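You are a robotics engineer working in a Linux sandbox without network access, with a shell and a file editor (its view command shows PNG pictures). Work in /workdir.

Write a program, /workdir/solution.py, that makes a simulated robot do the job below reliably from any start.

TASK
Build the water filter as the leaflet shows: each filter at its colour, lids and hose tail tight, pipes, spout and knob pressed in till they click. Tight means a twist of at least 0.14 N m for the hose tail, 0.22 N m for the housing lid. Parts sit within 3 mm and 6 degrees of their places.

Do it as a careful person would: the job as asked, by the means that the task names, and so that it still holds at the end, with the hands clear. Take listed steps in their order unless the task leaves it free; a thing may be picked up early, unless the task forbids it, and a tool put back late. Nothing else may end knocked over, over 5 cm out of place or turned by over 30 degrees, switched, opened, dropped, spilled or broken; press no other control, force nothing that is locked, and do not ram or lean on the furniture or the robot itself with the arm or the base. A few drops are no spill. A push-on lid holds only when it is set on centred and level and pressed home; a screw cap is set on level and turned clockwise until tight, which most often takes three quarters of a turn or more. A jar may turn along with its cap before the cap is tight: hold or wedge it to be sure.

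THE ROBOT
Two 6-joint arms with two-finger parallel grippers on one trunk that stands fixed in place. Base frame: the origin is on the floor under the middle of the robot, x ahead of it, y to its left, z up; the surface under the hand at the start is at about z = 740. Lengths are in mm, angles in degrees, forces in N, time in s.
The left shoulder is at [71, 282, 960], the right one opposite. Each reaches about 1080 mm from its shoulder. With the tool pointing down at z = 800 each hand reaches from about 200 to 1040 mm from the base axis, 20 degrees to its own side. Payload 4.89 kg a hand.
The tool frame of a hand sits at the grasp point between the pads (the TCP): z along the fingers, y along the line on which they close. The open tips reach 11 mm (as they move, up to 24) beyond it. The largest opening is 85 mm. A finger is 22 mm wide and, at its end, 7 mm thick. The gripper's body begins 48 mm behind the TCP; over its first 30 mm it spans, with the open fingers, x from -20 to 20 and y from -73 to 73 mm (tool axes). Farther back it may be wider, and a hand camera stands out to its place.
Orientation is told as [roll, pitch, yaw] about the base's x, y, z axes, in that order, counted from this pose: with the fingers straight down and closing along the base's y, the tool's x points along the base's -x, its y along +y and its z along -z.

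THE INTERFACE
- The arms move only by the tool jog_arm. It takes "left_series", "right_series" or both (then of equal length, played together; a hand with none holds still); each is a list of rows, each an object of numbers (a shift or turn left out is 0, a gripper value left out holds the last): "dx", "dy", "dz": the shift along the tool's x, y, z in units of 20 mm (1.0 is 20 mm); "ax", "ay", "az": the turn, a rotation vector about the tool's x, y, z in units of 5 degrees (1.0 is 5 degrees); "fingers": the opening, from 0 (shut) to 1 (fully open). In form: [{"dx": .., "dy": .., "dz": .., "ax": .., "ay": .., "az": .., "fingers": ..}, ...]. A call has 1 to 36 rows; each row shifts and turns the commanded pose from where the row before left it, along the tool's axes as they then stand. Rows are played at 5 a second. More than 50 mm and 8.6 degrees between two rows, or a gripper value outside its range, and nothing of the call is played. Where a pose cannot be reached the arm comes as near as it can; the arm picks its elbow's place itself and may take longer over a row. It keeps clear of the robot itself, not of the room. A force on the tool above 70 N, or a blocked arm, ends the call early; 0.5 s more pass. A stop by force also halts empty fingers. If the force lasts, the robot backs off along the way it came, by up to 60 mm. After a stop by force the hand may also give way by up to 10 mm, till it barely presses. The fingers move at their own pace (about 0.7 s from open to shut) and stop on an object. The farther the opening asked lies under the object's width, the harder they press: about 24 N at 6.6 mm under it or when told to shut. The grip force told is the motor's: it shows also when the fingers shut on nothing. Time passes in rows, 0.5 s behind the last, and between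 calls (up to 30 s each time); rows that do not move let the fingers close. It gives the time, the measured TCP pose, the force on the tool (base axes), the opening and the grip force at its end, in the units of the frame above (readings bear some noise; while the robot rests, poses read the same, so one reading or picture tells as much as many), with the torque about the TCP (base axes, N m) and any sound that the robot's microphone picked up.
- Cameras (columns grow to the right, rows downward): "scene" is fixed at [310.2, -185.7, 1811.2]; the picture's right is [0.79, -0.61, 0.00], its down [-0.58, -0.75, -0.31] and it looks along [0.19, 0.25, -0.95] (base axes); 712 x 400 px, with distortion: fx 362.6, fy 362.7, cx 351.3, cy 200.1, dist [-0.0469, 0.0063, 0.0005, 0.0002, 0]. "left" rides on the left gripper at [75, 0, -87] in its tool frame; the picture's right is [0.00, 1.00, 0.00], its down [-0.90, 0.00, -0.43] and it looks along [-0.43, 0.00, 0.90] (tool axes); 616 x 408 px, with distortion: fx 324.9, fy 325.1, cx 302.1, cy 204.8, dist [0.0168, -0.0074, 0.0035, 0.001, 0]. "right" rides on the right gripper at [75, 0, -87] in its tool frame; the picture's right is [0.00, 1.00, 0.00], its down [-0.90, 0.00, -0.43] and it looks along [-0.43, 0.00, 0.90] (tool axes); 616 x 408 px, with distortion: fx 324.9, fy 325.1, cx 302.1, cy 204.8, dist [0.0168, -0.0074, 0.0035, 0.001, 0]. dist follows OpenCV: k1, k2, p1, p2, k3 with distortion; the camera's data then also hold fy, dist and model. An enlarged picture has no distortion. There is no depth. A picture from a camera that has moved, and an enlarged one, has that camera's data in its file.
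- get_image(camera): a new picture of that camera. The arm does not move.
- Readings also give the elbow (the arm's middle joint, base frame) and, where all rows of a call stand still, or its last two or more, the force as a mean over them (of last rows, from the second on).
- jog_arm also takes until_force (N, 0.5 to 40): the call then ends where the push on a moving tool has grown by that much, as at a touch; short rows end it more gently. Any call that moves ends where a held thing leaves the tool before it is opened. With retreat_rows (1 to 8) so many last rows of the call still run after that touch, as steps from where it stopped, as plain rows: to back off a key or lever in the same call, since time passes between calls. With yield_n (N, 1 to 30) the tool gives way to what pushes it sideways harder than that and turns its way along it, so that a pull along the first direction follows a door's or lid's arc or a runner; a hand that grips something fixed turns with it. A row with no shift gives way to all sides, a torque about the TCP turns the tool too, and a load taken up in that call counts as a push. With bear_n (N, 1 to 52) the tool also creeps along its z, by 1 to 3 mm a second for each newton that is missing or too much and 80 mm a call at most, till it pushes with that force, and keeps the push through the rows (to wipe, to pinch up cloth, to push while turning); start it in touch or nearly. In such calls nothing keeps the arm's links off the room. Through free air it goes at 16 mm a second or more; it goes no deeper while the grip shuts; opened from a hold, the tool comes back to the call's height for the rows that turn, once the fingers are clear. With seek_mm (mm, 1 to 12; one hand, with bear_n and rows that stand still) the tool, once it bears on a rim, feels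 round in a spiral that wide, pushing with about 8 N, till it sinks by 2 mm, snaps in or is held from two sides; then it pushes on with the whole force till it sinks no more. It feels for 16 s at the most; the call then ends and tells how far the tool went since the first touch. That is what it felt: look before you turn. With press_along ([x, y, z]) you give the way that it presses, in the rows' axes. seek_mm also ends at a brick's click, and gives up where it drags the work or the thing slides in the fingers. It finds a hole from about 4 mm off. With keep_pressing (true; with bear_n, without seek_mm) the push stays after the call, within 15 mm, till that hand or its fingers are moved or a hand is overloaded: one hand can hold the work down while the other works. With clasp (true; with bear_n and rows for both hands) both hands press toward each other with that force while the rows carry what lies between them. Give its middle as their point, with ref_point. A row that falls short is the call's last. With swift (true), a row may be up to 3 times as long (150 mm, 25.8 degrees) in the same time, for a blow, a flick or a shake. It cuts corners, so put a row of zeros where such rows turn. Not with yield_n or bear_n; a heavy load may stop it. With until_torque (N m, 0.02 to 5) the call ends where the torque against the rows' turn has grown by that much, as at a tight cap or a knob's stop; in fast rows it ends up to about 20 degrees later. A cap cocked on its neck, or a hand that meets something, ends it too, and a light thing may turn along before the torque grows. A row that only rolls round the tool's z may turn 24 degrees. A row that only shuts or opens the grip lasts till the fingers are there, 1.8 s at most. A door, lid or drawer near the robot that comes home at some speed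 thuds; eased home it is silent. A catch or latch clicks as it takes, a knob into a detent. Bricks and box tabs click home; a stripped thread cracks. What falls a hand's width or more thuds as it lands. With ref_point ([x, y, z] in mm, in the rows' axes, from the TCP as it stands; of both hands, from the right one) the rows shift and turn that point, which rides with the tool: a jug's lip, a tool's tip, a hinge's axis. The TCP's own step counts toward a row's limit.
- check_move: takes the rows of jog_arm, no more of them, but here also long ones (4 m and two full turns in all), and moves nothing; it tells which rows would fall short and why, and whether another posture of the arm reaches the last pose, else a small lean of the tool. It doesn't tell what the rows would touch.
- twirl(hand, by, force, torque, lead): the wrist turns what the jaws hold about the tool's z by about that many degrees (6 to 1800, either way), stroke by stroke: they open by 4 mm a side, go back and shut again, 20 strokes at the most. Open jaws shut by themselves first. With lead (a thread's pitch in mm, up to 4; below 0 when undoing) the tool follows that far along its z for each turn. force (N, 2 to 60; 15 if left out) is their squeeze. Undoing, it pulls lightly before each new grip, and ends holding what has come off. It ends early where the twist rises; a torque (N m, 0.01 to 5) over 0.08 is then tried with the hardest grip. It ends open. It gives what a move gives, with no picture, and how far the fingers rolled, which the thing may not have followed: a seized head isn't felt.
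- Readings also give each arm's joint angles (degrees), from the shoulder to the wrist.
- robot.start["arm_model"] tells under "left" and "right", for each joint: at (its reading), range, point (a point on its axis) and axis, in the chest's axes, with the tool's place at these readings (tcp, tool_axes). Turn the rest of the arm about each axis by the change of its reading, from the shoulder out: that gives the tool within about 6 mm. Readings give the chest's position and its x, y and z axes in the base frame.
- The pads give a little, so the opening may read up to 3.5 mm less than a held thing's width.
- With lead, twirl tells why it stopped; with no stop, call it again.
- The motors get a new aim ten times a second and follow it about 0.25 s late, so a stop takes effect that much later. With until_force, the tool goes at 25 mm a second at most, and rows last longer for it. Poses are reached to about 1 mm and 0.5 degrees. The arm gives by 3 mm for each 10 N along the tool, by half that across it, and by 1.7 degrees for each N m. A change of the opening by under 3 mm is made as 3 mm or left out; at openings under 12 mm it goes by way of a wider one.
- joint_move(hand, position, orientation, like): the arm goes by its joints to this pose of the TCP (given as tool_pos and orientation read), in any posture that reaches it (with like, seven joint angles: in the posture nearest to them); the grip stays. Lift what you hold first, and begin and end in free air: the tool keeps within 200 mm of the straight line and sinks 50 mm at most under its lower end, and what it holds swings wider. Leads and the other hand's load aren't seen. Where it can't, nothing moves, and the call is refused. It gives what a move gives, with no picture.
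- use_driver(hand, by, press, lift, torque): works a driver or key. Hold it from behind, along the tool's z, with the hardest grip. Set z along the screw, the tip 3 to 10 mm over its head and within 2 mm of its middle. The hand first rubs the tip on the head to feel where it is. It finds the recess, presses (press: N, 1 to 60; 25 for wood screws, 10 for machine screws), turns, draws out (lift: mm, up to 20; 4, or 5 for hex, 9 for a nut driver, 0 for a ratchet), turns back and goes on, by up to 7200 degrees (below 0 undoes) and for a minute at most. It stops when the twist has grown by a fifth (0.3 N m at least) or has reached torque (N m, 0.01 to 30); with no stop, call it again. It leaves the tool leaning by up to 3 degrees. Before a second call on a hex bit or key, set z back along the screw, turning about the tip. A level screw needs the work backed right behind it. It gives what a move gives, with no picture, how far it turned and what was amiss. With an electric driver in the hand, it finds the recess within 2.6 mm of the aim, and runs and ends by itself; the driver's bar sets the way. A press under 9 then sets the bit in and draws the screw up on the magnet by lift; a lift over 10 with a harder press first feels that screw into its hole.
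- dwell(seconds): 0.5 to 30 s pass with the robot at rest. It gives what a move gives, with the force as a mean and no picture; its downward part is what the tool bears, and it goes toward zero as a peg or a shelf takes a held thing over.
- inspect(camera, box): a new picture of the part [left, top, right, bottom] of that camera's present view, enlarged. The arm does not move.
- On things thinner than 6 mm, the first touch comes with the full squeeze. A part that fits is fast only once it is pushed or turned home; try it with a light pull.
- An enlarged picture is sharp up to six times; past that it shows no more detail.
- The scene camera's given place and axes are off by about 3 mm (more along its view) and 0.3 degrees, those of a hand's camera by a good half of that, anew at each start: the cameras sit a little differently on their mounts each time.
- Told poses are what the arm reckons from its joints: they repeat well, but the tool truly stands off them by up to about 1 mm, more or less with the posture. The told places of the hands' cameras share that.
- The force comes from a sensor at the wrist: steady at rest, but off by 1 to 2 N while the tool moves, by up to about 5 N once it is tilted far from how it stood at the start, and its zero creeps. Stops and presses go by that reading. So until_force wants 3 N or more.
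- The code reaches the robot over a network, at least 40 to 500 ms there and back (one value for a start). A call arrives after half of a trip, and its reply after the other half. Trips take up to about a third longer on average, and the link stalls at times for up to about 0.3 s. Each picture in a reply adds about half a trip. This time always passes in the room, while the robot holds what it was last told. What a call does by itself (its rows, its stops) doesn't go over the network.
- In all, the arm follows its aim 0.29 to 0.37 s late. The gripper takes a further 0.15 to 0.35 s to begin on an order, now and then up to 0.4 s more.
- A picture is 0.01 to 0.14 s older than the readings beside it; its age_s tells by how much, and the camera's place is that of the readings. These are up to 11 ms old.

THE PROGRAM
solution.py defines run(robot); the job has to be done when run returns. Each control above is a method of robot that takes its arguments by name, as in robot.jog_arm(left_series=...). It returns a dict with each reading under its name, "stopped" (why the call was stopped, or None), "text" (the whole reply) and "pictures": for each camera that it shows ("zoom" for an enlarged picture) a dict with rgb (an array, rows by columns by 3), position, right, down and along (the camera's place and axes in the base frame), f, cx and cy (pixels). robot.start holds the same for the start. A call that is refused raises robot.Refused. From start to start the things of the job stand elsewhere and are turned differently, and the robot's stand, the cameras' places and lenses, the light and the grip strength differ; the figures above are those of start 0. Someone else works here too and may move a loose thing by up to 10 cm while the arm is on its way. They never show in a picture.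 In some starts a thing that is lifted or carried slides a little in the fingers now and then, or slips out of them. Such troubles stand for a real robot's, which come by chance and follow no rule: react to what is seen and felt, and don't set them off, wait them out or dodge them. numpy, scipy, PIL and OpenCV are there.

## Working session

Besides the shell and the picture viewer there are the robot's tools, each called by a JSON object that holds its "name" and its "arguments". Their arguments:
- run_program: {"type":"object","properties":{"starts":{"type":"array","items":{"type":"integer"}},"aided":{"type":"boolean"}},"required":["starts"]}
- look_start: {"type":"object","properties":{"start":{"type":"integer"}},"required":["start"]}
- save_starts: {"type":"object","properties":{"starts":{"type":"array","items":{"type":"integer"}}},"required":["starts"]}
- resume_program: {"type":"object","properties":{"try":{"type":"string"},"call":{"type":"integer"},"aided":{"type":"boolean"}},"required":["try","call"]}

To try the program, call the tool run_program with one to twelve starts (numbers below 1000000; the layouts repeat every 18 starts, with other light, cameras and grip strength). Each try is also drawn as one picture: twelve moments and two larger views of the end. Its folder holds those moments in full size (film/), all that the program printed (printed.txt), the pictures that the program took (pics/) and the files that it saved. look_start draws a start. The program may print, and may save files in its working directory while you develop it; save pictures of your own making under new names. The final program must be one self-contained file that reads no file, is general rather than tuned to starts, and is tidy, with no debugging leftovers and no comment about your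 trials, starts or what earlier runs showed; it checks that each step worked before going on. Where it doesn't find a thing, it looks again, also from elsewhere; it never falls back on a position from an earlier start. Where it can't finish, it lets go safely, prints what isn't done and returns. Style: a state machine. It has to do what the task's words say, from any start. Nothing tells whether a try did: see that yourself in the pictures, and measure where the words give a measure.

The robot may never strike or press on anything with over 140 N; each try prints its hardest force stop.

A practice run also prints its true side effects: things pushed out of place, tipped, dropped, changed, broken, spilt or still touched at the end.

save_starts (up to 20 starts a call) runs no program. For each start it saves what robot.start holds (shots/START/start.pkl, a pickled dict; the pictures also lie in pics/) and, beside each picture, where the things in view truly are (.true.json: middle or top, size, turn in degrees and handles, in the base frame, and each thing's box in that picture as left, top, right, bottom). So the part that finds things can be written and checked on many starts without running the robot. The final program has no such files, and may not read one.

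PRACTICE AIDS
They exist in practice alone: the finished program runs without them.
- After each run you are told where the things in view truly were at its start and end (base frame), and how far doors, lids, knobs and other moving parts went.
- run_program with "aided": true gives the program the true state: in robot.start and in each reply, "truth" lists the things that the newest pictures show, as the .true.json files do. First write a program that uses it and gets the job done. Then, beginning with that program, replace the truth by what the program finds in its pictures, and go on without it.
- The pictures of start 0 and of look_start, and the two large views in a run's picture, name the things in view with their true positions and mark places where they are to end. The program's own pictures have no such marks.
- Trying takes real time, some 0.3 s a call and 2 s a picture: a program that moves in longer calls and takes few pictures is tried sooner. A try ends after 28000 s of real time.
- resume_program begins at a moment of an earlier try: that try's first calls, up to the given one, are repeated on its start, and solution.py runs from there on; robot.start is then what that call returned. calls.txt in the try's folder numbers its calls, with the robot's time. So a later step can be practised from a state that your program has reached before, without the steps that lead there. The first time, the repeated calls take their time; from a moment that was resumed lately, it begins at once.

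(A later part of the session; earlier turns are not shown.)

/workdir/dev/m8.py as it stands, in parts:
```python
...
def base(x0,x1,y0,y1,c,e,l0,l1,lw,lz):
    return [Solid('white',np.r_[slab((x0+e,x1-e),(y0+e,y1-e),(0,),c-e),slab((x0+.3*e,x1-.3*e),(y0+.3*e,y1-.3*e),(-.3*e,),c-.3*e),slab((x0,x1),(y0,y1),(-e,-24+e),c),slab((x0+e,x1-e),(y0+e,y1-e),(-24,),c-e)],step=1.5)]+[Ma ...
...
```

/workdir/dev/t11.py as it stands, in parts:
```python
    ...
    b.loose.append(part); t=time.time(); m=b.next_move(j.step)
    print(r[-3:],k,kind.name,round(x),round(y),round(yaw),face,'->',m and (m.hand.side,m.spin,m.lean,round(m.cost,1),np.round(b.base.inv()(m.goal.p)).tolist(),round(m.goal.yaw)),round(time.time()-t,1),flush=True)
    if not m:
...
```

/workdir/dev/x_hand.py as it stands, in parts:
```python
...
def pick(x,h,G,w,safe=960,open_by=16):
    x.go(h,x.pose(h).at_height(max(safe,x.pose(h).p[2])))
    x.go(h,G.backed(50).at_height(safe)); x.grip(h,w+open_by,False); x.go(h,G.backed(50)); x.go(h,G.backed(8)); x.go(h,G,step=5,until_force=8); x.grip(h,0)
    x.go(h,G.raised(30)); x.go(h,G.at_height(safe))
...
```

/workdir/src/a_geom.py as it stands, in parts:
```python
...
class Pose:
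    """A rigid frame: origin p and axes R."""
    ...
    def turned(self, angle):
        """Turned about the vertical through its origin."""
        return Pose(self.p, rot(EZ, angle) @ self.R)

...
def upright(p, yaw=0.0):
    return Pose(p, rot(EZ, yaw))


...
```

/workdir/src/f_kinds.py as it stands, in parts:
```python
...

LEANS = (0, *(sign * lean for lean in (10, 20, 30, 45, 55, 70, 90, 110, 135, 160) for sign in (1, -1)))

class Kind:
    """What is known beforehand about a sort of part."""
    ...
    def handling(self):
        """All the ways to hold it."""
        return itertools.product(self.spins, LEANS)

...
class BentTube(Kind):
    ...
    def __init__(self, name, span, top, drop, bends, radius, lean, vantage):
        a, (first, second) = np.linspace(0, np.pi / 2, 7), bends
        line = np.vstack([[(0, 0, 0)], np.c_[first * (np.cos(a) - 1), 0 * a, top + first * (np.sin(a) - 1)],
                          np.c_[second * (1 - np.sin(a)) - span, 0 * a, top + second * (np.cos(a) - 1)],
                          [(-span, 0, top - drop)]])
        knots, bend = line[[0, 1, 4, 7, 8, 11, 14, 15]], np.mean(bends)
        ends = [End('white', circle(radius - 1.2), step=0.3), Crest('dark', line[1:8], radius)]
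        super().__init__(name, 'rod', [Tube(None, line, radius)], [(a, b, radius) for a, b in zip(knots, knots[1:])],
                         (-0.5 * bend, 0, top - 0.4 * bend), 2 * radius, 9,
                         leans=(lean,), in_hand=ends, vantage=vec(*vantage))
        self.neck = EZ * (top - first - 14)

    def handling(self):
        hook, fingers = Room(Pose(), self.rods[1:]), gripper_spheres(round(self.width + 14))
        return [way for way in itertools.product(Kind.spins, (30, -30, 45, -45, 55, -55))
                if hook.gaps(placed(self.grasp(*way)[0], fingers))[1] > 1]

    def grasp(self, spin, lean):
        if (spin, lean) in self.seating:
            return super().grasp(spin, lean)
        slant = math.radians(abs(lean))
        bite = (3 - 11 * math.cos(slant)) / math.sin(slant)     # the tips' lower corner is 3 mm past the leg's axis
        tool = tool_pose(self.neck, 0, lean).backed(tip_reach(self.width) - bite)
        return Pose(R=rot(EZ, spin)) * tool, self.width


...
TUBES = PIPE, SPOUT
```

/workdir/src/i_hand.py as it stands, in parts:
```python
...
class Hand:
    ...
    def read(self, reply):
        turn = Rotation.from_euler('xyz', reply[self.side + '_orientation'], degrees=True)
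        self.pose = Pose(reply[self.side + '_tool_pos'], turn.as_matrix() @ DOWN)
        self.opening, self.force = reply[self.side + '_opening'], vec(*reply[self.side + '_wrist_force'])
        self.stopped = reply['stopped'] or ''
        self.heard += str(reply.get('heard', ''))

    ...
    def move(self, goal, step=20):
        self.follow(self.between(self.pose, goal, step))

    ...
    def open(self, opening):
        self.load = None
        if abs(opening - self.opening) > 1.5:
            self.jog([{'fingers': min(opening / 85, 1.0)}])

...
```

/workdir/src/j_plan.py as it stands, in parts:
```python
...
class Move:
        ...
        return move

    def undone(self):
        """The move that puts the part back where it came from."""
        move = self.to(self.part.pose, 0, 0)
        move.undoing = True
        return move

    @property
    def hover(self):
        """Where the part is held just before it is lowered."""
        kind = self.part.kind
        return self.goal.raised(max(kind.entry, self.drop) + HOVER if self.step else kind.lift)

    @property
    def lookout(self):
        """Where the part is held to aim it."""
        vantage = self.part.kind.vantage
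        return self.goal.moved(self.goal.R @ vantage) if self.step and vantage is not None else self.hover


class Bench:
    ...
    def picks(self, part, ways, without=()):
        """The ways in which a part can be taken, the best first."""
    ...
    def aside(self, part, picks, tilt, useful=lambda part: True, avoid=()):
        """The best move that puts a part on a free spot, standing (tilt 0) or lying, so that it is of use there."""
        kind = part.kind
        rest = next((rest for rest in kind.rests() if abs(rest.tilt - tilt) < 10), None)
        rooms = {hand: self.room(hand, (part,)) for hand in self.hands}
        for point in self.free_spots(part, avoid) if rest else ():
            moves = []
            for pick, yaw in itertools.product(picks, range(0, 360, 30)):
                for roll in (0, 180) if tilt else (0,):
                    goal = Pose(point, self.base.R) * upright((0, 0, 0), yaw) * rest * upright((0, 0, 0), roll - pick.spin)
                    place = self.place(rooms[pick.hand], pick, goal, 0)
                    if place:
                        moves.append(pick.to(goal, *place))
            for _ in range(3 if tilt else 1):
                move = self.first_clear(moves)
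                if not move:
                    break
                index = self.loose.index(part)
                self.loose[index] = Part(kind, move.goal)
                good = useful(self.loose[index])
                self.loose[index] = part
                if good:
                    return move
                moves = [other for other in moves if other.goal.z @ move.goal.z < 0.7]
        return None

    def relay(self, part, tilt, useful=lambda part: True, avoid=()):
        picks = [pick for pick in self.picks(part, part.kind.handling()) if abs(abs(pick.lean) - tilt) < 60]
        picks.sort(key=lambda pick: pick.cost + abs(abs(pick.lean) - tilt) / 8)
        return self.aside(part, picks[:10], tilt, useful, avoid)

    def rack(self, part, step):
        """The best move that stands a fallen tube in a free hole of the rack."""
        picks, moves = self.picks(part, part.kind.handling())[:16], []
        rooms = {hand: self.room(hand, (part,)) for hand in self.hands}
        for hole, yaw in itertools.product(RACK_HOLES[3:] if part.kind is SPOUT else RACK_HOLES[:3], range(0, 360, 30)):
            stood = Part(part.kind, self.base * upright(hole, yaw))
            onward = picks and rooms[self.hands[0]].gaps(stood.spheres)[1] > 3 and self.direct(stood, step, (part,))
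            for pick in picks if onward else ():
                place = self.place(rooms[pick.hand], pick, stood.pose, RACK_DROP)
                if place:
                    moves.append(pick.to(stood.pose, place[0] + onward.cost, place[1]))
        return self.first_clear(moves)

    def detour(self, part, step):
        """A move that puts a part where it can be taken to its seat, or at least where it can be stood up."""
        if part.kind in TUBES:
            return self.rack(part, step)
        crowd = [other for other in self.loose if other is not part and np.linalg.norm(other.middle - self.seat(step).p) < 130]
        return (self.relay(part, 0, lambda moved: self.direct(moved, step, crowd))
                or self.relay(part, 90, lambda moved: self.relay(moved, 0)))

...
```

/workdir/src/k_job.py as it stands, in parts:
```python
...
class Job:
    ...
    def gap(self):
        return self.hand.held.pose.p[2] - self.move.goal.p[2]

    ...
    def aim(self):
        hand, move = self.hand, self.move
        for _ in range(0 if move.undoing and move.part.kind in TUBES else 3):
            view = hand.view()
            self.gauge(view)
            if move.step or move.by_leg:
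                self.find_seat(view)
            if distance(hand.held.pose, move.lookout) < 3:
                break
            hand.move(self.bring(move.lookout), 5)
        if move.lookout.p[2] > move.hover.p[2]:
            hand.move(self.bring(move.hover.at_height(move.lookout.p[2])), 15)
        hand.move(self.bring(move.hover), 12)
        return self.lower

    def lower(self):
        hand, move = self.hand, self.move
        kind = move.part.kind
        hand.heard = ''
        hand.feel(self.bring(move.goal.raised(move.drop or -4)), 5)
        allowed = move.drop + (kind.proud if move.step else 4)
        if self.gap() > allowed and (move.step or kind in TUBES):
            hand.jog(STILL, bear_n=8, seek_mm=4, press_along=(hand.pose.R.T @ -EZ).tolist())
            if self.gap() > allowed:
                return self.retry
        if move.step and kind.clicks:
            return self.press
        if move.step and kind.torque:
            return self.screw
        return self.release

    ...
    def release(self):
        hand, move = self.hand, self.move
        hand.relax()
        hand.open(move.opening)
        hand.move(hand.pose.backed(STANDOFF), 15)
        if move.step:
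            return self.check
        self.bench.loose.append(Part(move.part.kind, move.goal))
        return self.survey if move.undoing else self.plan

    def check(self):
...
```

```bash
cd /workdir; python3 - <<'E'
p='src/f_kinds.py'; s=open(p).read()
s=s.replace("(30, -30, 45, -45, 55, -55))","LEANS[5:15])")
s=s.replace("leans=(lean,), in_hand=ends,","leans=(lean,), lying=(radius, 90), in_hand=ends,")
s=s.replace("bite = (3 - 11 * math.cos(slant)) / math.sin(slant)","bite = (3 - 11 * math.cos(slant)) / math.sin(slant)")
s=s.replace("(10, 20, 30, 45, 55, 70, 90, 110, 135, 160)","(10, 20, 30, 45, 55, 70, 90, 110, 135, 160)")
s=s.replace('''        return [way for way in itertools.product(Kind.spins, LEANS[5:15])
''','''        return [way for way in itertools.product(Kind.spins, [lean for lean in LEANS if 30 <= abs(lean) <= 90])
''')
open(p,'w').write(s)
p='src/j_plan.py'; s=open(p).read()
s=s.replace('''                for roll in (0, 180) if tilt else (0,):
                    goal = Pose(point, self.base.R) * upright((0, 0, 0), yaw) * rest * upright((0, 0, 0), roll - pick.spin)
''','''                for roll in np.array((0, 180) if tilt else (0,)) - (90 if kind in TUBES else pick.spin):
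                    goal = Pose(point, self.base.R).turned(yaw) * rest * upright((0, 0, 0), roll)
''')
s=s.replace('''            return self.rack(part, step)
''','''            return self.rack(part, step) or self.relay(part, 90, lambda moved: self.rack(moved, step))
''')
s=s.replace("        picks, moves = self.picks(part, part.kind.handling())[:16], []\n","        picks, moves = [pick for pick in self.picks(part, part.kind.handling()) if abs(pick.lean) < 60][:16], []\n")
s=s.replace("            for _ in range(3 if tilt else 1):","            for _ in range(4 if tilt else 1):")
open(p,'w').write(s)
p='src/k_job.py'; s=open(p).read()
s=s.replace('''        return self.survey if move.undoing else self.plan
''','''        if move.undoing or move.by_leg and not move.racks:
            self.mishap = self.bench.loose[-1]
            return self.survey
        return self.plan
''')
s=s.replace("if move.step or move.by_leg:","if move.step or move.racks:")
s=s.replace("if self.gap() > allowed and (move.step or kind in TUBES):","if self.gap() > allowed and (move.step or move.racks):")
open(p,'w').write(s)
p='src/j_plan.py'; s=open(p).read()
s=s.replace('''    @property
    def hover(self):''','''    @property
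    def racks(self):
        """Whether it stands a tube in the rack."""
        return self.part.kind in TUBES and not self.step and self.goal.tilt < 10

    @property
    def hover(self):''')
open(p,'w').write(s)
E
sed -i 's/round(m.goal.yaw)),round/round(m.goal.tilt),round(m.goal.yaw)),round/; s/round(m.cost,1)/round(float(m.cost),1)/' dev/t11.py; python3 dev/t11.py 0 36 | cut -c1-150
```

```text
237 3 spout -9 -449 175 -90 -> ('right', 270, 90, 2.4, [-57.0, -46.0, -19.0], 90, 60) 1.2
248 0 link pipe -1 -452 216 90 -> None 0.4
   picks []
      left (90, 45) None None False
      left (90, 55) None None False
      left (90, 70) None None False
      left (90, 90) None None False
      left (270, -45) None None False
      left (270, -55) None None False
      left (270, -70) None None False
      left (270, -90) None None False
      right (90, 45) 87 [-94.2 207.  267. ] True
      right (90, 55) 82 [-85.7 185.1 262.7] True
      right (90, 70) 76 [-69.6 153.6 258.3] True
      right (90, 90) 68 [-42.  117.9 236.8] True
      right (270, -45) -93 [-94.2 174.2 267. ] True
      right (270, -55) -98 [-85.7 147.  262.7] True
      right (270, -70) -104 [-69.6 108.9 242.6] True
      right (270, -90) -112 [-42.   71.9 190. ] True
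235 0 link pipe 17 -294 192 -90 -> ('right', 270, 90, 2.1, [-68.0, 40.0, -20.0], 90, 120) 1.3
237 1 link pipe 36 -275 148 -90 -> ('right', 270, 45, 21.3, [54.0, -241.0, -21.0], 0, -30) 1.0
248 3 spout 41 -424 173 -90 -> ('right', 255, 45, 25.6, [55.0, -379.0, -21.0], 0, -60) 0.4
235 3 spout 30 -363 207 90 -> ('right', 90, 45, 24.0, [54.0, -379.0, -21.0], 0, -30) 0.3
237 1 link pipe 17 -369 227 90 -> ('right', 285, -55, 21.4, [54.0, -241.0, -21.0], 0, 30) 0.7
248 3 spout -4 -292 231 90 -> ('right', 90, 90, 2.4, [-57.0, 46.0, -19.0], 90, -60) 0.8
235 3 spout 22 -419 135 90 -> ('right', 90, 45, 23.6, [54.0, -379.0, -21.0], 0, -30) 0.4
237 3 spout 18 -446 139 -90 -> ('right', 270, 55, 24.8, [54.0, -379.0, -21.0], 0, -60) 0.4
248 3 spout 11 -303 241 90 -> ('right', 90, 90, 2.6, [-57.0, 46.0, -19.0], 90, -60) 1.0
235 3 spout 16 -206 235 -90 -> ('right', 90, -45, 24.3, [54.0, -379.0, -21.0], 0, -60) 0.4
237 2 link pipe 41 -429 202 -90 -> ('right', 90, -55, 21.4, [54.0, -241.0, -21.0], 0, -60) 0.7
248 3 spout 50 -456 239 90 -> None 0.4
   picks []
      left (90, 30) None None False
      left (90, 45) None None False
      left (90, 55) None None False
      left (90, 70) None None False
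      left (90, 90) None None False
      left (270, -30) None None False
      left (270, -45) None None False
      left (270, -55) None None False
      left (270, -70) None None False
      left (270, -90) None None False
      right (90, 30) 127 [-246.5  397.3  239.2] True
      right (90, 45) 113 [-208.6  389.6  229.9] True
      right (90, 55) 106 [-184.1  386.4  225.7] True
      right (90, 70) 99 [-145.3  383.5  221.6] True
      right (90, 90) 90 [-89.9 355.6 196.1] True
      right (270, -30) -53 [-246.5  397.3  239.2] True
      right (270, -45) -67 [-208.6  389.6  229.9] True
      right (270, -55) -74 [-184.1  386.4  225.7] True
      right (270, -70) -81 [-145.3  357.9  199.4] True
      right (270, -90) -90 [-89.9 313.2 149. ] True
235 3 spout 58 -420 154 90 -> ('right', 90, 45, 23.5, [54.0, -379.0, -21.0], 0, -30) 0.3
237 3 spout 28 -388 215 -90 -> ('right', 270, 90, 2.7, [-57.0, -46.0, -19.0], 90, 60) 1.6
248 2 link pipe 41 -449 135 90 -> ('right', 90, 55, 20.7, [54.0, -241.0, -21.0], 0, 0) 0.7
235 0 link pipe 14 -442 230 90 -> None 0.4
   picks []
      left (90, 45) None None False
      left (90, 55) None None False
      left (90, 70) None None False
      left (90, 90) None None False
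      left (270, -45) None None False
      left (270, -55) None None False
      left (270, -70) None None False
      left (270, -90) None None False
      right (90, 45) 114 [-131.8  195.   240.8] True
      right (90, 55) 106 [-103.9  182.   236.6] True
      right (90, 70) 96 [-77.6 150.3 232.3] True
      right (90, 90) 86 [-39.6 114.4 212.4] True
      right (270, -45) -66 [-131.8  171.3  240.8] True
      right (270, -55) -74 [-103.9  143.9  236.6] True
      right (270, -70) -84 [-77.6 105.5 216.1] True
      right (270, -90) -94 [-39.6  68.2 166. ] True
237 0 link pipe 8 -308 208 90 -> ('right', 90, 90, 2.2, [-68.0, 40.0, -20.0], 90, -60) 1.0
248 1 link pipe -1 -399 175 90 -> ('right', 90, 55, 20.7, [54.0, -241.0, -21.0], 0, 0) 0.7
235 3 spout 19 -382 143 90 -> ('right', 90, 45, 23.6, [54.0, -379.0, -21.0], 0, -30) 0.4
237 3 spout 36 -439 152 -90 -> ('right', 270, 90, 2.3, [-57.0, -46.0, -19.0], 90, 60) 1.6
248 1 link pipe 20 -357 191 -90 -> ('right', 270, 45, 21.4, [54.0, -241.0, -21.0], 0, -30) 0.8
235 1 link pipe 42 -210 201 -90 -> ('right', 90, -55, 22.2, [54.0, -241.0, -21.0], 0, -60) 0.8
237 2 link pipe 37 -422 112 -90 -> ('right', 90, -45, 21.5, [54.0, -241.0, -21.0], 0, -60) 0.9
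248 0 link pipe 4 -304 198 -90 -> ('right', 270, 45, 22.7, [54.0, -241.0, -21.0], 0, -30) 0.5
235 2 link pipe 59 -436 163 90 -> ('right', 90, 55, 20.6, [54.0, -241.0, -21.0], 0, 0) 0.6
237 2 link pipe 37 -409 160 -90 -> ('right', 270, 90, 5.9, [-68.0, 40.0, -20.0], 90, 120) 1.7
248 2 link pipe 41 -443 186 90 -> ('right', 90, 55, 20.7, [54.0, -241.0, -21.0], 0, 0) 0.8
235 1 link pipe 51 -441 160 90 -> ('right', 90, 55, 20.6, [54.0, -241.0, -21.0], 0, 0) 0.7
237 2 link pipe 37 -416 109 -90 -> ('right', 90, -55, 21.4, [54.0, -241.0, -21.0], 0, -60) 0.9
248 1 link pipe 26 -336 228 90 -> ('right', 90, 90, 7.9, [-68.0, 40.0, -20.0], 90, -60) 1.4
235 2 link pipe 15 -399 186 90 -> ('right', 75, 55, 20.9, [54.0, -241.0, -21.0], 0, 0) 0.6
237 2 link pipe 18 -430 164 90 -> ('right', 90, 90, 2.0, [-68.0, 40.0, -20.0], 90, -60) 1.9
248 0 link pipe 11 -271 230 90 -> ('right', 90, 90, 6.9, [-68.0, 40.0, -20.0], 90, -60) 1.0
235 1 link pipe 17 -435 161 -90 -> ('right', 270, 90, 2.0, [-68.0, 40.0, -20.0], 90, 120) 1.9
```

```bash
cd /workdir && ls && wc -l src/*.py && cat dev/mk.sh && cat src/a_geom.py src/b_arm.py
```

```text
dev
pics
runs
shots
solution.py
src
src_015
src_020
start0
  116 src/a_geom.py
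   47 src/b_arm.py
   92 src/c_view.py
  221 src/d_fit.py
   56 src/e_base.py
  136 src/f_kinds.py
  314 src/g_spot.py
   89 src/h_room.py
  145 src/i_hand.py
  281 src/j_plan.py
  368 src/k_job.py
 1865 total
#!/bin/bash
# usage: mk.sh [python snippet] [resume pkl]
cd /workdir; cat src/*.py dev/dbg.py > solution.py; echo "$1" >> solution.py
if [ -n "$2" ]; then echo "RESUME='$(base64 -w0 $2)'" >> solution.py; fi
python3 -c "import ast;ast.parse(open('solution.py').read())"
import copy
import functools
import itertools
import math

import cv2
import numpy as np
from scipy import ndimage
from scipy.spatial.transform import Rotation

# ---------------------------------------------------------------- frames

EX, EY, EZ = np.eye(3)
DOWN = np.diag([-1.0, 1.0, -1.0])


def vec(*values):
    return np.array(values, float)


def unit(v):
    return v / np.linalg.norm(v)


def wrap(angle, period=360.0):
    return (angle + period / 2) % period - period / 2


def heading(v):
    return math.degrees(math.atan2(v[1], v[0]))


def bearing(angle):
    return vec(math.cos(math.radians(angle)), math.sin(math.radians(angle)), 0)


def rot(axis, angle=1.0):
    """Rotation matrix of the rotation vector axis * angle, in degrees."""
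    return cv2.Rodrigues(np.radians(np.asarray(axis, float) * angle))[0]


def rotvec(R):
    return Rotation.from_matrix(R).as_rotvec(degrees=True)


def swing(a, b):
    """Rotation vector of the shortest turn from direction a to direction b."""
    normal = np.cross(a, b)
    size = np.linalg.norm(normal)
    if size < 1e-9:
        return np.zeros(3) if a @ b > 0 else 180 * unit(np.cross(a, vec(0.6, 0.7, 0.3)))
    return normal / size * math.degrees(math.atan2(size, a @ b))


class Pose:
    """A rigid frame: origin p and axes R."""

    def __init__(self, p=(0, 0, 0), R=np.eye(3)):
        self.p, self.R = np.array(p, float), np.array(R, float)

    def __call__(self, points):
        return np.asarray(points, float) @ self.R.T + self.p

    def __mul__(self, other):
        return Pose(self(other.p), self.R @ other.R)

    def inv(self):
        return Pose(-self.R.T @ self.p, self.R.T)

    def moved(self, shift):
        return Pose(self.p + shift, self.R)

    def raised(self, dz):
        return self.moved(EZ * dz)

    def at_height(self, z):
        return self.raised(z - self.p[2])

    def backed(self, distance):
        return self.moved(-self.z * distance)

    def turned(self, angle):
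        """Turned about the vertical through its origin."""
        return Pose(self.p, rot(EZ, angle) @ self.R)

    @property
    def z(self):
        return self.R[:, 2]

    @property
    def yaw(self):
        return heading(self.R[:, 0])

    @property
    def tilt(self):
        return math.degrees(math.acos(np.clip(self.R[2, 2], -1, 1)))


def upright(p, yaw=0.0):
    return Pose(p, rot(EZ, yaw))


def about(point, R):
    """The turn R about a point."""
    return Pose(point - R @ point, R)


def tool_pose(p, yaw=0.0, pitch=0.0):
    return Pose(p, rot(EZ, yaw) @ rot(EY, pitch) @ DOWN)


def lean_and_yaw(R):
    """Splits a tool orientation into its lean from straight down and its yaw."""
    lean = swing(-EZ, R[:, 2])
    return lean, heading((rot(lean).T @ R @ DOWN)[:, 0])


# ---------------------------------------------------------------- arms

class Trouble(Exception):
    """A step did not work out."""


class Kinematics:
    """Closed-form model of one arm in its elbow-up posture."""

    def __init__(self, model, chest):
        point, axis = np.array(model['point']) + chest, np.array(model['axis'])
        across = axis[1]
        flat = lambda v: np.linalg.norm(v - across * (v @ across))
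        self.origin = point[0]
        self.upper = flat(point[3] - point[1])
        self.fore = flat(point[4] - point[3])
        self.link = (point[6] - point[5]) @ unit(np.cross(across, EZ))
        self.offset = (point[5] - point[0]) @ across
        tcp = np.array(model['tcp']) + chest
        self.length = abs((tcp - point[5]) @ axis[6])

    def solve(self, pose):
        """Wrist turn and joint centres for a tool pose; None where it is out of reach."""
        wrist = pose.p - self.length * pose.z
        d = wrist - self.origin
        radius = math.hypot(d[0], d[1])
        if radius < abs(self.offset) + 60:
            return None
        out = bearing(heading(d) - math.degrees(math.asin(self.offset / radius)))
        side = np.cross(EZ, out)
        link = np.cross(pose.z, side)
        if np.linalg.norm(link) < 0.35:
            return None
        link = unit(link)
        knee = wrist - self.link * link
        r, h = (knee - self.origin) @ out, knee[2] - self.origin[2]
        span = math.hypot(r, h)
        bend = (span ** 2 - self.upper ** 2 - self.fore ** 2) / (2 * self.upper * self.fore)
        if not math.cos(math.radians(155)) < bend < math.cos(math.radians(14)):
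            return None
        rise = math.atan2(h, r) + math.acos((span ** 2 + self.upper ** 2 - self.fore ** 2) / (2 * span * self.upper))
        elbow = self.origin + self.upper * (math.cos(rise) * out + math.sin(rise) * EZ)
        ahead = -pose.R[:, 0]
        turn = math.degrees(math.atan2(np.cross(ahead, link) @ pose.z, ahead @ link))
        return turn, np.array([elbow, knee - side * self.offset, knee, wrist])
```

```bash
cd /workdir && cat src/c_view.py src/d_fit.py src/e_base.py
```

```text
# ---------------------------------------------------------------- pictures

MOUNT = Pose((75, 0, -86.6), rot(EY, -25.5) @ rot(EZ, 90))

# A cue is a mix of the logarithms of red, green and blue that is higher on a thing than around it.
CUES = {'blue': (-1, 0, 1), 'red': (1, -1, 0), 'yellow': (0, 1, -1), 'green': (-1, 1, 0),
        'dark': (-0.4, -0.4, -0.2), 'shade': (0, -0.2, -0.8), 'white': (-0.2, 0.2, 1)}


def sample(image, pixels):
    flat = np.asarray(pixels, np.float32).reshape(-1, 2)
    count = len(flat)
    grid = np.resize(flat, (count // 512 + 1, 512, 2))
    values = cv2.remap(image, grid, None, cv2.INTER_LINEAR, borderMode=cv2.BORDER_REPLICATE)
    return values.reshape((-1,) + image.shape[2:])[:count].reshape(np.shape(pixels)[:-1] + image.shape[2:])


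def box_points(x, y, z):
    return np.array(list(itertools.product(x, y, z)), float)


def tip_reach(opening):
    """How far the finger tips stand beyond the tool point."""
    return math.sqrt(57.0 ** 2 - (opening / 2 - 5) ** 2) - 32.5


def finger_blocks(opening):
    half, tip = opening / 2, tip_reach(opening)
    for side in (-1, 1):
        yield box_points((-11, 11), side * vec(half, half + 8), (tip, tip - 40))
        yield np.r_[box_points((-8, 8), side * vec(half, half + 14), (tip - 5,)),
                    box_points((-14, 14), side * vec(half - 3, half + 30), (tip - 42,))]
        yield np.r_[box_points((-20, 20), side * vec(half - 2, half + 30), (tip - 38,)),
                    box_points((-20, 20), side * vec(10, half + 36), (-55,))]


class View:
    """A picture of a hand's camera, with the place that it was taken from."""

    def __init__(self, picture, tool, mount=MOUNT, opening=85.0, white=np.zeros(3)):
        self.rgb = picture['rgb'].astype(np.float32)
        self.log = (np.log(self.rgb + 8) - white).astype(np.float32)
        self.size = self.rgb.shape[1::-1]
        self.tool, self.camera = tool, tool * mount
        self.f = vec(picture['f'], picture.get('fy', picture['f']))
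        self.c = vec(picture['cx'], picture['cy'])
        self.dist = np.array(picture.get('dist', np.zeros(5)), float)
        self.hidden = self.fill([tool(block) for block in finger_blocks(opening)])

    def project(self, points):
        q = (np.asarray(points, float) - self.camera.p) @ self.camera.R
        depth = np.maximum(q[..., 2], 1.0)
        x, y = np.clip(q[..., 0] / depth, -2, 2), np.clip(q[..., 1] / depth, -2, 2)
        k1, k2, p1, p2, k3 = self.dist
        r2 = x * x + y * y
        gain = 1 + r2 * (k1 + r2 * (k2 + r2 * k3))
        return np.stack([x * gain + 2 * p1 * x * y + p2 * (r2 + 2 * x * x),
                         y * gain + 2 * p2 * x * y + p1 * (r2 + 2 * y * y)], -1) * self.f + self.c

    def on_plane(self, pixels, z):
        matrix = np.array([[self.f[0], 0, self.c[0]], [0, self.f[1], self.c[1]], [0, 0, 1]])
        q = cv2.undistortPoints(np.array(pixels, float).reshape(-1, 1, 2), matrix, self.dist)[:, 0]
        rays = np.c_[q, np.ones(len(q))] @ self.camera.R.T
        return self.camera.p + rays * ((z - self.camera.p[2]) / np.minimum(rays[:, 2:], -1e-3))

    def scale(self, point):
        """Pixels to the millimetre at a point."""
        return self.f[0] / max((point - self.camera.p) @ self.camera.z, 1.0)

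    def inside(self, pixels, margin=2):
        return np.all((pixels >= margin) & (pixels < np.array(self.size) - 1 - margin), -1)

    def shows(self, pixels):
        return self.inside(pixels) & (sample(self.hidden, pixels) == 0)

    def without(self, bodies, spared=0):
        """The same view with these convex bodies blanked out, but for the pixels of a mask."""
        view = copy.copy(self)
        view.hidden = self.hidden | (self.fill(bodies) > spared)
        return view

    def fill(self, bodies):
        """Mask of the pixels that these convex bodies cover."""
        mask = np.zeros(self.size[::-1], np.uint8)
        for body in bodies:
            if ((body - self.camera.p) @ self.camera.z).max() < 10:
                continue
            corners = np.round(np.clip(self.project(body), -4000, 4000) * 4).astype(np.int32)
            cv2.fillConvexPoly(mask, cv2.convexHull(corners), 1, shift=2)
        return mask


# ---------------------------------------------------------------- fitting outlines

def circle(radius, z=0.0, count=48, centre=(0, 0)):
    a = np.linspace(0, 2 * np.pi, count, endpoint=False)
    return np.c_[centre[0] + radius * np.cos(a), centre[1] + radius * np.sin(a), np.full(count, float(z))]


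def drum(*rings, centre=(0, 0)):
    """A convex body of revolution from (radius, height) pairs."""
    return np.vstack([circle(radius, z, centre=centre) for radius, z in rings])


def slab(x, y, z, corner):
    """A box with rounded upright edges."""
    return np.vstack([circle(corner, h, 16, (a, b)) for h in z
                      for a in (x[0] + corner, x[1] - corner) for b in (y[0] + corner, y[1] - corner)])


def trace(corners, step, closed=True):
    """Evenly spaced points along a polygon, and its directions there."""
    if closed:
        corners = np.vstack([corners, corners[:1]])
    sides = np.diff(corners, axis=0)
    lengths = np.linalg.norm(sides, axis=1) + 1e-9
    ends = np.cumsum(lengths)
    at = np.arange(step / 2, ends[-1], step)
    index = np.searchsorted(ends, at)
    directions = sides[index] / lengths[index, None]
    return corners[index + 1] - directions * (ends[index] - at)[:, None], directions


class Solid:
    """The outline of a union of convex bodies."""

    def __init__(self, cue, *bodies, step=1.5):
        self.cue, self.bodies, self.step = cue, bodies, step

    def edges(self, eye):
        ahead = unit(self.bodies[0].mean(0) - eye)
        axes = rot(swing(EZ, ahead))
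        flat = lambda p: ((p - eye) @ axes)[:, :2] / ((p - eye) @ ahead)[:, None] * 300
        rims = [b[cv2.convexHull(flat(b).astype(np.float32), returnPoints=False)[:, 0]] for b in self.bodies]
        found = []
        for rim in rims:
            points, along = trace(rim, self.step)
            q, keep = flat(points), np.ones(len(points), bool)
            for other in rims:
                if other is not rim:
                    a = flat(other)
                    side = np.roll(a, -1, 0) - a
                    depth = side[:, 0] * (q[:, None, 1] - a[:, 1]) - side[:, 1] * (q[:, None, 0] - a[:, 0])
                    keep &= (depth / (np.linalg.norm(side, axis=1) + 1e-9)).min(1) < -0.3
            found.append(np.stack([points, along, points - rim.mean(0)])[:, keep])
        return np.concatenate(found, 1)


class Tube:
    """Both outlines of a bent rod."""

    def __init__(self, cue, line, radius, closed=False):
        self.cue, self.line, self.radius = cue, line, radius
        self.points, self.along = trace(line, 1.5, closed)
        ball = radius * 1.2 * np.r_[np.eye(3), -np.eye(3)]
        self.bodies = [np.r_[a + ball, b + ball] for a, b in zip(line, np.roll(line, -1, 0) if closed else line[1:])]

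    def edges(self, eye):
        sight = self.points - eye
        out = np.cross(self.along, sight / np.linalg.norm(sight, axis=1, keepdims=True))
        size = np.linalg.norm(out, axis=1, keepdims=True)
        out *= self.radius / np.maximum(size, 1e-6)
        return np.concatenate([np.stack([self.points + s * out, self.along, s * out])[:, size[:, 0] > 0.2]
                               for s in (-1, 1)], 1)


class Mark:
    """The border of a flat patch, seen only from the side that it faces."""

    def __init__(self, cue, corners, faces=1, step=1.0):
        self.cue, self.faces, self.bodies = cue, faces, []
        points, along = trace(corners, step)
        self.data = np.stack([points, along, points - corners.mean(0)])

    def edges(self, eye):
        return self.data[:, (eye[2] - self.data[0, :, 2]) * self.faces > 0]


class End(Mark):
    """The lower rim of an upright rod, as far as it is turned to the eye."""

    def edges(self, eye):
        return self.data[:, ((eye - self.data[0]) * self.data[2]).sum(1) > 0]


class Crest:
    """The outer skyline of a bend in a rod, for an eye in the plane of the bend."""

    def __init__(self, cue, line, radius):
        self.cue, self.radius = cue, radius
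        self.points = trace(line, 0.5, False)[0]

    def edges(self, eye):
        sight = self.points - eye
        top = np.argmax(sight[:, 2] / np.linalg.norm(sight, axis=1))
        up = unit(np.cross(sight[top], EY))
        a = np.linspace(-0.75, 0.75, 16)[:, None]
        out = self.radius * (np.cos(a) * up + np.sin(a) * EY)
        return np.stack([self.points[top] + out, np.cos(a) * EY - np.sin(a) * up, out])


def find_edges(view, pose, features, reach, masked=True):
    """Looks across a model's outline for the nearest strong edges, up to `reach` mm away.

    Gives the outline's points in the model's frame, the edges' pixels, their normals and their contrast."""
    eye = pose.inv()(view.camera.p)
    scale = view.scale(pose.p)
    span = max(reach * scale, 1.5)
    pitch = max(0.5, span / 20)
    steps = np.arange(-round(span / pitch) - 3, round(span / pitch) + 4) * pitch
    blur = max(0.8, span / 8, view.f[0] / 1200) / pitch
    found = [(np.zeros((0, 3)), np.zeros((0, 2)), np.zeros((0, 2)), np.zeros(0))]
    for feature in features:
        points, along, out = feature.edges(eye)
        if not len(points):
            continue
        pixels = view.project(pose(points))
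        tangent = view.project(pose(points + 0.2 * along)) - pixels
        tangent /= np.linalg.norm(tangent, axis=1, keepdims=True) + 1e-9
        normal = tangent[:, ::-1] * (1, -1)
        normal *= np.sign(((view.project(pose(points + 0.05 * out)) - pixels) * normal).sum(1))[:, None]
        seen = view.shows(pixels) if masked else view.inside(pixels)
        if not seen.any():
            continue
        points, pixels, tangent, normal = points[seen], pixels[seen], tangent[seen], normal[seen]
        lines = pixels[:, None] + normal[:, None] * steps[:, None]
        width = max(1.0, 0.35 * scale)
        profile = sum(sample(view.rgb, lines + k * width * tangent[:, None]) for k in (-1, 0, 1)) / 3 + 8
        fall = ndimage.gaussian_filter1d(profile, blur, axis=1, order=1, mode='nearest') * blur * -2.5
        level = ndimage.gaussian_filter1d(profile, blur, axis=1, mode='nearest')
        cue = np.broadcast_to(CUES[feature.cue], fall.shape) if feature.cue else \
            0.6 * fall / (np.linalg.norm(fall, axis=2, keepdims=True) + 1e-6)
        slope = (fall * cue / level).sum(2)
        peak = np.zeros_like(slope)
        peak[:, 1:-1] = (slope[:, 1:-1] >= slope[:, :-2]) & (slope[:, 1:-1] > slope[:, 2:])
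        merit = peak * np.sqrt(np.maximum(slope, 0)) * np.exp(-0.5 * (steps / span) ** 2)
        row, best = np.arange(len(merit)), merit.argmax(1)
        # Only in linear light is the steepest point of a blurred edge the edge itself.
        light = ndimage.gaussian_filter1d(profile ** 2.2, blur, axis=1, order=1, mode='nearest')
        plain = -(light * (cue / level ** 2.2)[row, best][:, None]).sum(2)
        near = np.abs(steps - steps[best, None]) <= 1.5 * blur * pitch
        top = np.where(near, plain, -9)[:, 1:-1].argmax(1) + 1
        a, b, c = (plain[row, top + k] for k in (-1, 0, 1))
        shift = steps[top] + pitch * np.clip((a - c) / (2 * (a - 2 * b + c) - 1e-9), -1, 1)
        found.append((points, pixels + normal * shift[:, None], normal, (slope * (merit > 0))[row, best]))
    return [np.concatenate(column) for column in zip(*found)]


def solve(errors, x, sigma, weights, tolerance):
    """Robust least squares for x, whose entries are expected within sigma of zero."""
    free = np.flatnonzero(sigma)
    x = x.copy()
    r = errors(x)
    slopes = np.column_stack([(errors(x + 0.01 * np.eye(len(x))[k]) - r) / 0.01 for k in free])
    prior = 1 / sigma[free] ** 2
    step = np.zeros(len(free))
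    for width in tolerance * vec(3, 2, 1.4, 1, 1, 1):
        w = weights / (1 + ((r + slopes @ step) / width) ** 2) ** 2 / min(tolerance, 0.5) ** 2 / 4
        step = -np.linalg.solve((slopes.T * w) @ slopes + np.diag(prior), (slopes.T * w) @ r + prior * x[free])
    x[free] += step
    return x


def trust(contrast):
    return np.clip(contrast / 0.12, 0, 1) ** 2


def fit(views, features, start, sigma, reaches, frame=None, masked=True, swell=0.3):
    """Moves a model onto its outline in the views.

    sigma tells how far it may shift (mm) and turn (degrees) in `frame`. Gives the pose and the
    share of the outline that was found. The whole outline may also look a little swollen or shrunk."""
    frame = frame or Pose(start.p)
    inner = frame.inv() * start
    place = lambda x: frame * Pose(x[:3], rot(x[3:6])) * inner
    x, sigma = np.zeros(7), vec(*sigma, swell)
    for reach in reaches:
        matches = [find_edges(view, place(x), features, reach, masked) for view in views]
        contrast = np.concatenate([m[3] for m in matches])
        if len(contrast) < 12:
            return start, 0.0

        def errors(x):
            pose = place(x)
            return np.concatenate([((v.project(pose(p)) - pixels) * normal).sum(1) / v.scale(start.p)
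                                   for v, (p, pixels, normal, _) in zip(views, matches)]) + x[6]

        grain = 1 / max(v.scale(start.p) for v in views)
        weights = trust(contrast) * min(1, 70 * len(views) / len(contrast))
        x = solve(errors, x, sigma, weights, max(reach / 3, grain / 2))
    return place(x), float(np.mean((np.abs(errors(x)) < 0.4 + 0.6 * grain) * np.clip(contrast / 0.06, 0, 1)))


class Pads:
    """The outline of the open pads, as the hand's own camera sees it."""

    cue = 'dark'

    def edges(self, eye):
        lines = [((-10.5, 42.6, 7), (-10.5, 42.6, -24), -EY), ((-8, 42.6, 11.3), (8, 42.6, 11.3), -EY),
                 ((11, 44, 8.45), (11, 48.5, 8.45), EZ)]
        return np.concatenate([np.stack([np.linspace(a, b, 14), np.tile(unit(vec(*b) - a), (14, 1)),
                                         np.tile(out, (14, 1))]) * (1, side, 1)
                               for a, b, out in lines for side in (-1, 1)], 1)


def find_mount(pictures):
    """The camera's true place on the gripper, from where it sees the open pads."""
    views = [View(picture, Pose()) for picture in pictures]
    pads, share = fit(views, [Pads()], Pose(), (2, 2, 2, 0.2, 0.2, 0.2), (6, 4, 3, 2, 1, 0.7), masked=False, swell=0)
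    return pads.inv() * MOUNT, share



# ---------------------------------------------------------------- the base and its surroundings
# The base's frame lies on its top face, in the middle pocket, with x away from the labels.

BOARD, TABLE, POCKET = -24.0, -34.0, -14.0
STATIONS = (85.0, 0.0, -85.0)
STUD, SHAFT, CUP_WELL, SPOUT_HOLE = (42.0, 142.0), (-32.0, 142.0), (-24.0, -150.0), (47.0, -150.0)
PIPE_HOLE = 47.0
RACK_HOLES = [(54.5, -241.0 - 46 * k, -21.0) for k in range(4)]
BOARD_AREA = (-222, 113), (-410, 388)


def rectangle(x, y, z=0.0):
    return box_points(x, y, (z,))[[0, 1, 3, 2]]


def label(y, inset=0.0):
    return rectangle((-46 + inset, -33 - inset), (y - 26 + inset, y + 26 - inset))


BASE_OUTLINE = [Solid('white', np.vstack([slab((-64.8 + k, 64.8 - k), (-187.5 + k, 167.5 - k), z, 10 - k) for k, z in
                                          ((2.3, (0, BOARD)), (0.7, (-0.7,)), (0, (-2.3, BOARD + 2.3)))]), step=3),
                Mark('dark', circle(7.3, centre=SPOUT_HOLE))]
BASE_OUTLINE += [Mark('shade', label(y), step=1.5) for y in STATIONS]
BASE_OUTLINE += [Mark('dark', circle(5.85, centre=(PIPE_HOLE, y))) for y in STATIONS]


def spot_base(view, height):
    """Searches a view for the white slab with its three labels. Gives its pose and how well it fits."""
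    pitch, half = 4.0, 52
    cells = np.mgrid[-half:half + 1, -half:half + 1].transpose(1, 2, 0) * pitch
    ground = np.dstack([*(np.mgrid[-100:180, -180:180] * pitch), np.zeros((280, 360))]) + (*view.camera.p[:2], height)
    pixels = view.project(ground)
    seen, blue = view.shows(pixels), sample(view.log[..., 2], pixels)
    image = np.where(seen, blue, np.median(blue[seen])).astype(np.float32)
    guesses = []
    for yaw in range(-180, 180, 4):
        x, y = (cells @ rot(EZ, yaw)[:2, :2]).transpose(2, 0, 1)
        face = (abs(x) < 65) & (abs(y + 10) < 177)
        marks = (abs(x + 39.5) < 7) & (abs(wrap(y, 85)) < 26) & (abs(y) < 120)
        border = (abs(x) < 85) & (abs(y + 10) < 197) & ~face
        template = (face & ~marks) / (face & ~marks).sum() - 0.5 * marks / marks.sum() - 0.5 * border / border.sum()
        _, score, _, (column, row) = cv2.minMaxLoc(cv2.filter2D(image, -1, template.astype(np.float32)))
        guesses.append((score, yaw, ground[row, column]))
    guesses.sort(key=lambda guess: -guess[0])
    fits = [fit([view], BASE_OUTLINE, upright(p, yaw), (10, 10, 8, 0, 0, 4), (14, 8, 5, 3, 2, 1.5))
            for _, yaw, p in guesses[:3]]
    return max(fits, key=lambda found: found[1])


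def base_white(view, base):
    """The colour that the camera gives to the base's white top."""
    spots = base([(x, y, 0) for x in (-25, 32, 57) for y in range(-115, 125, 8)])
    return np.log(np.median(sample(view.rgb, view.project(spots)), 0) + 8)
```

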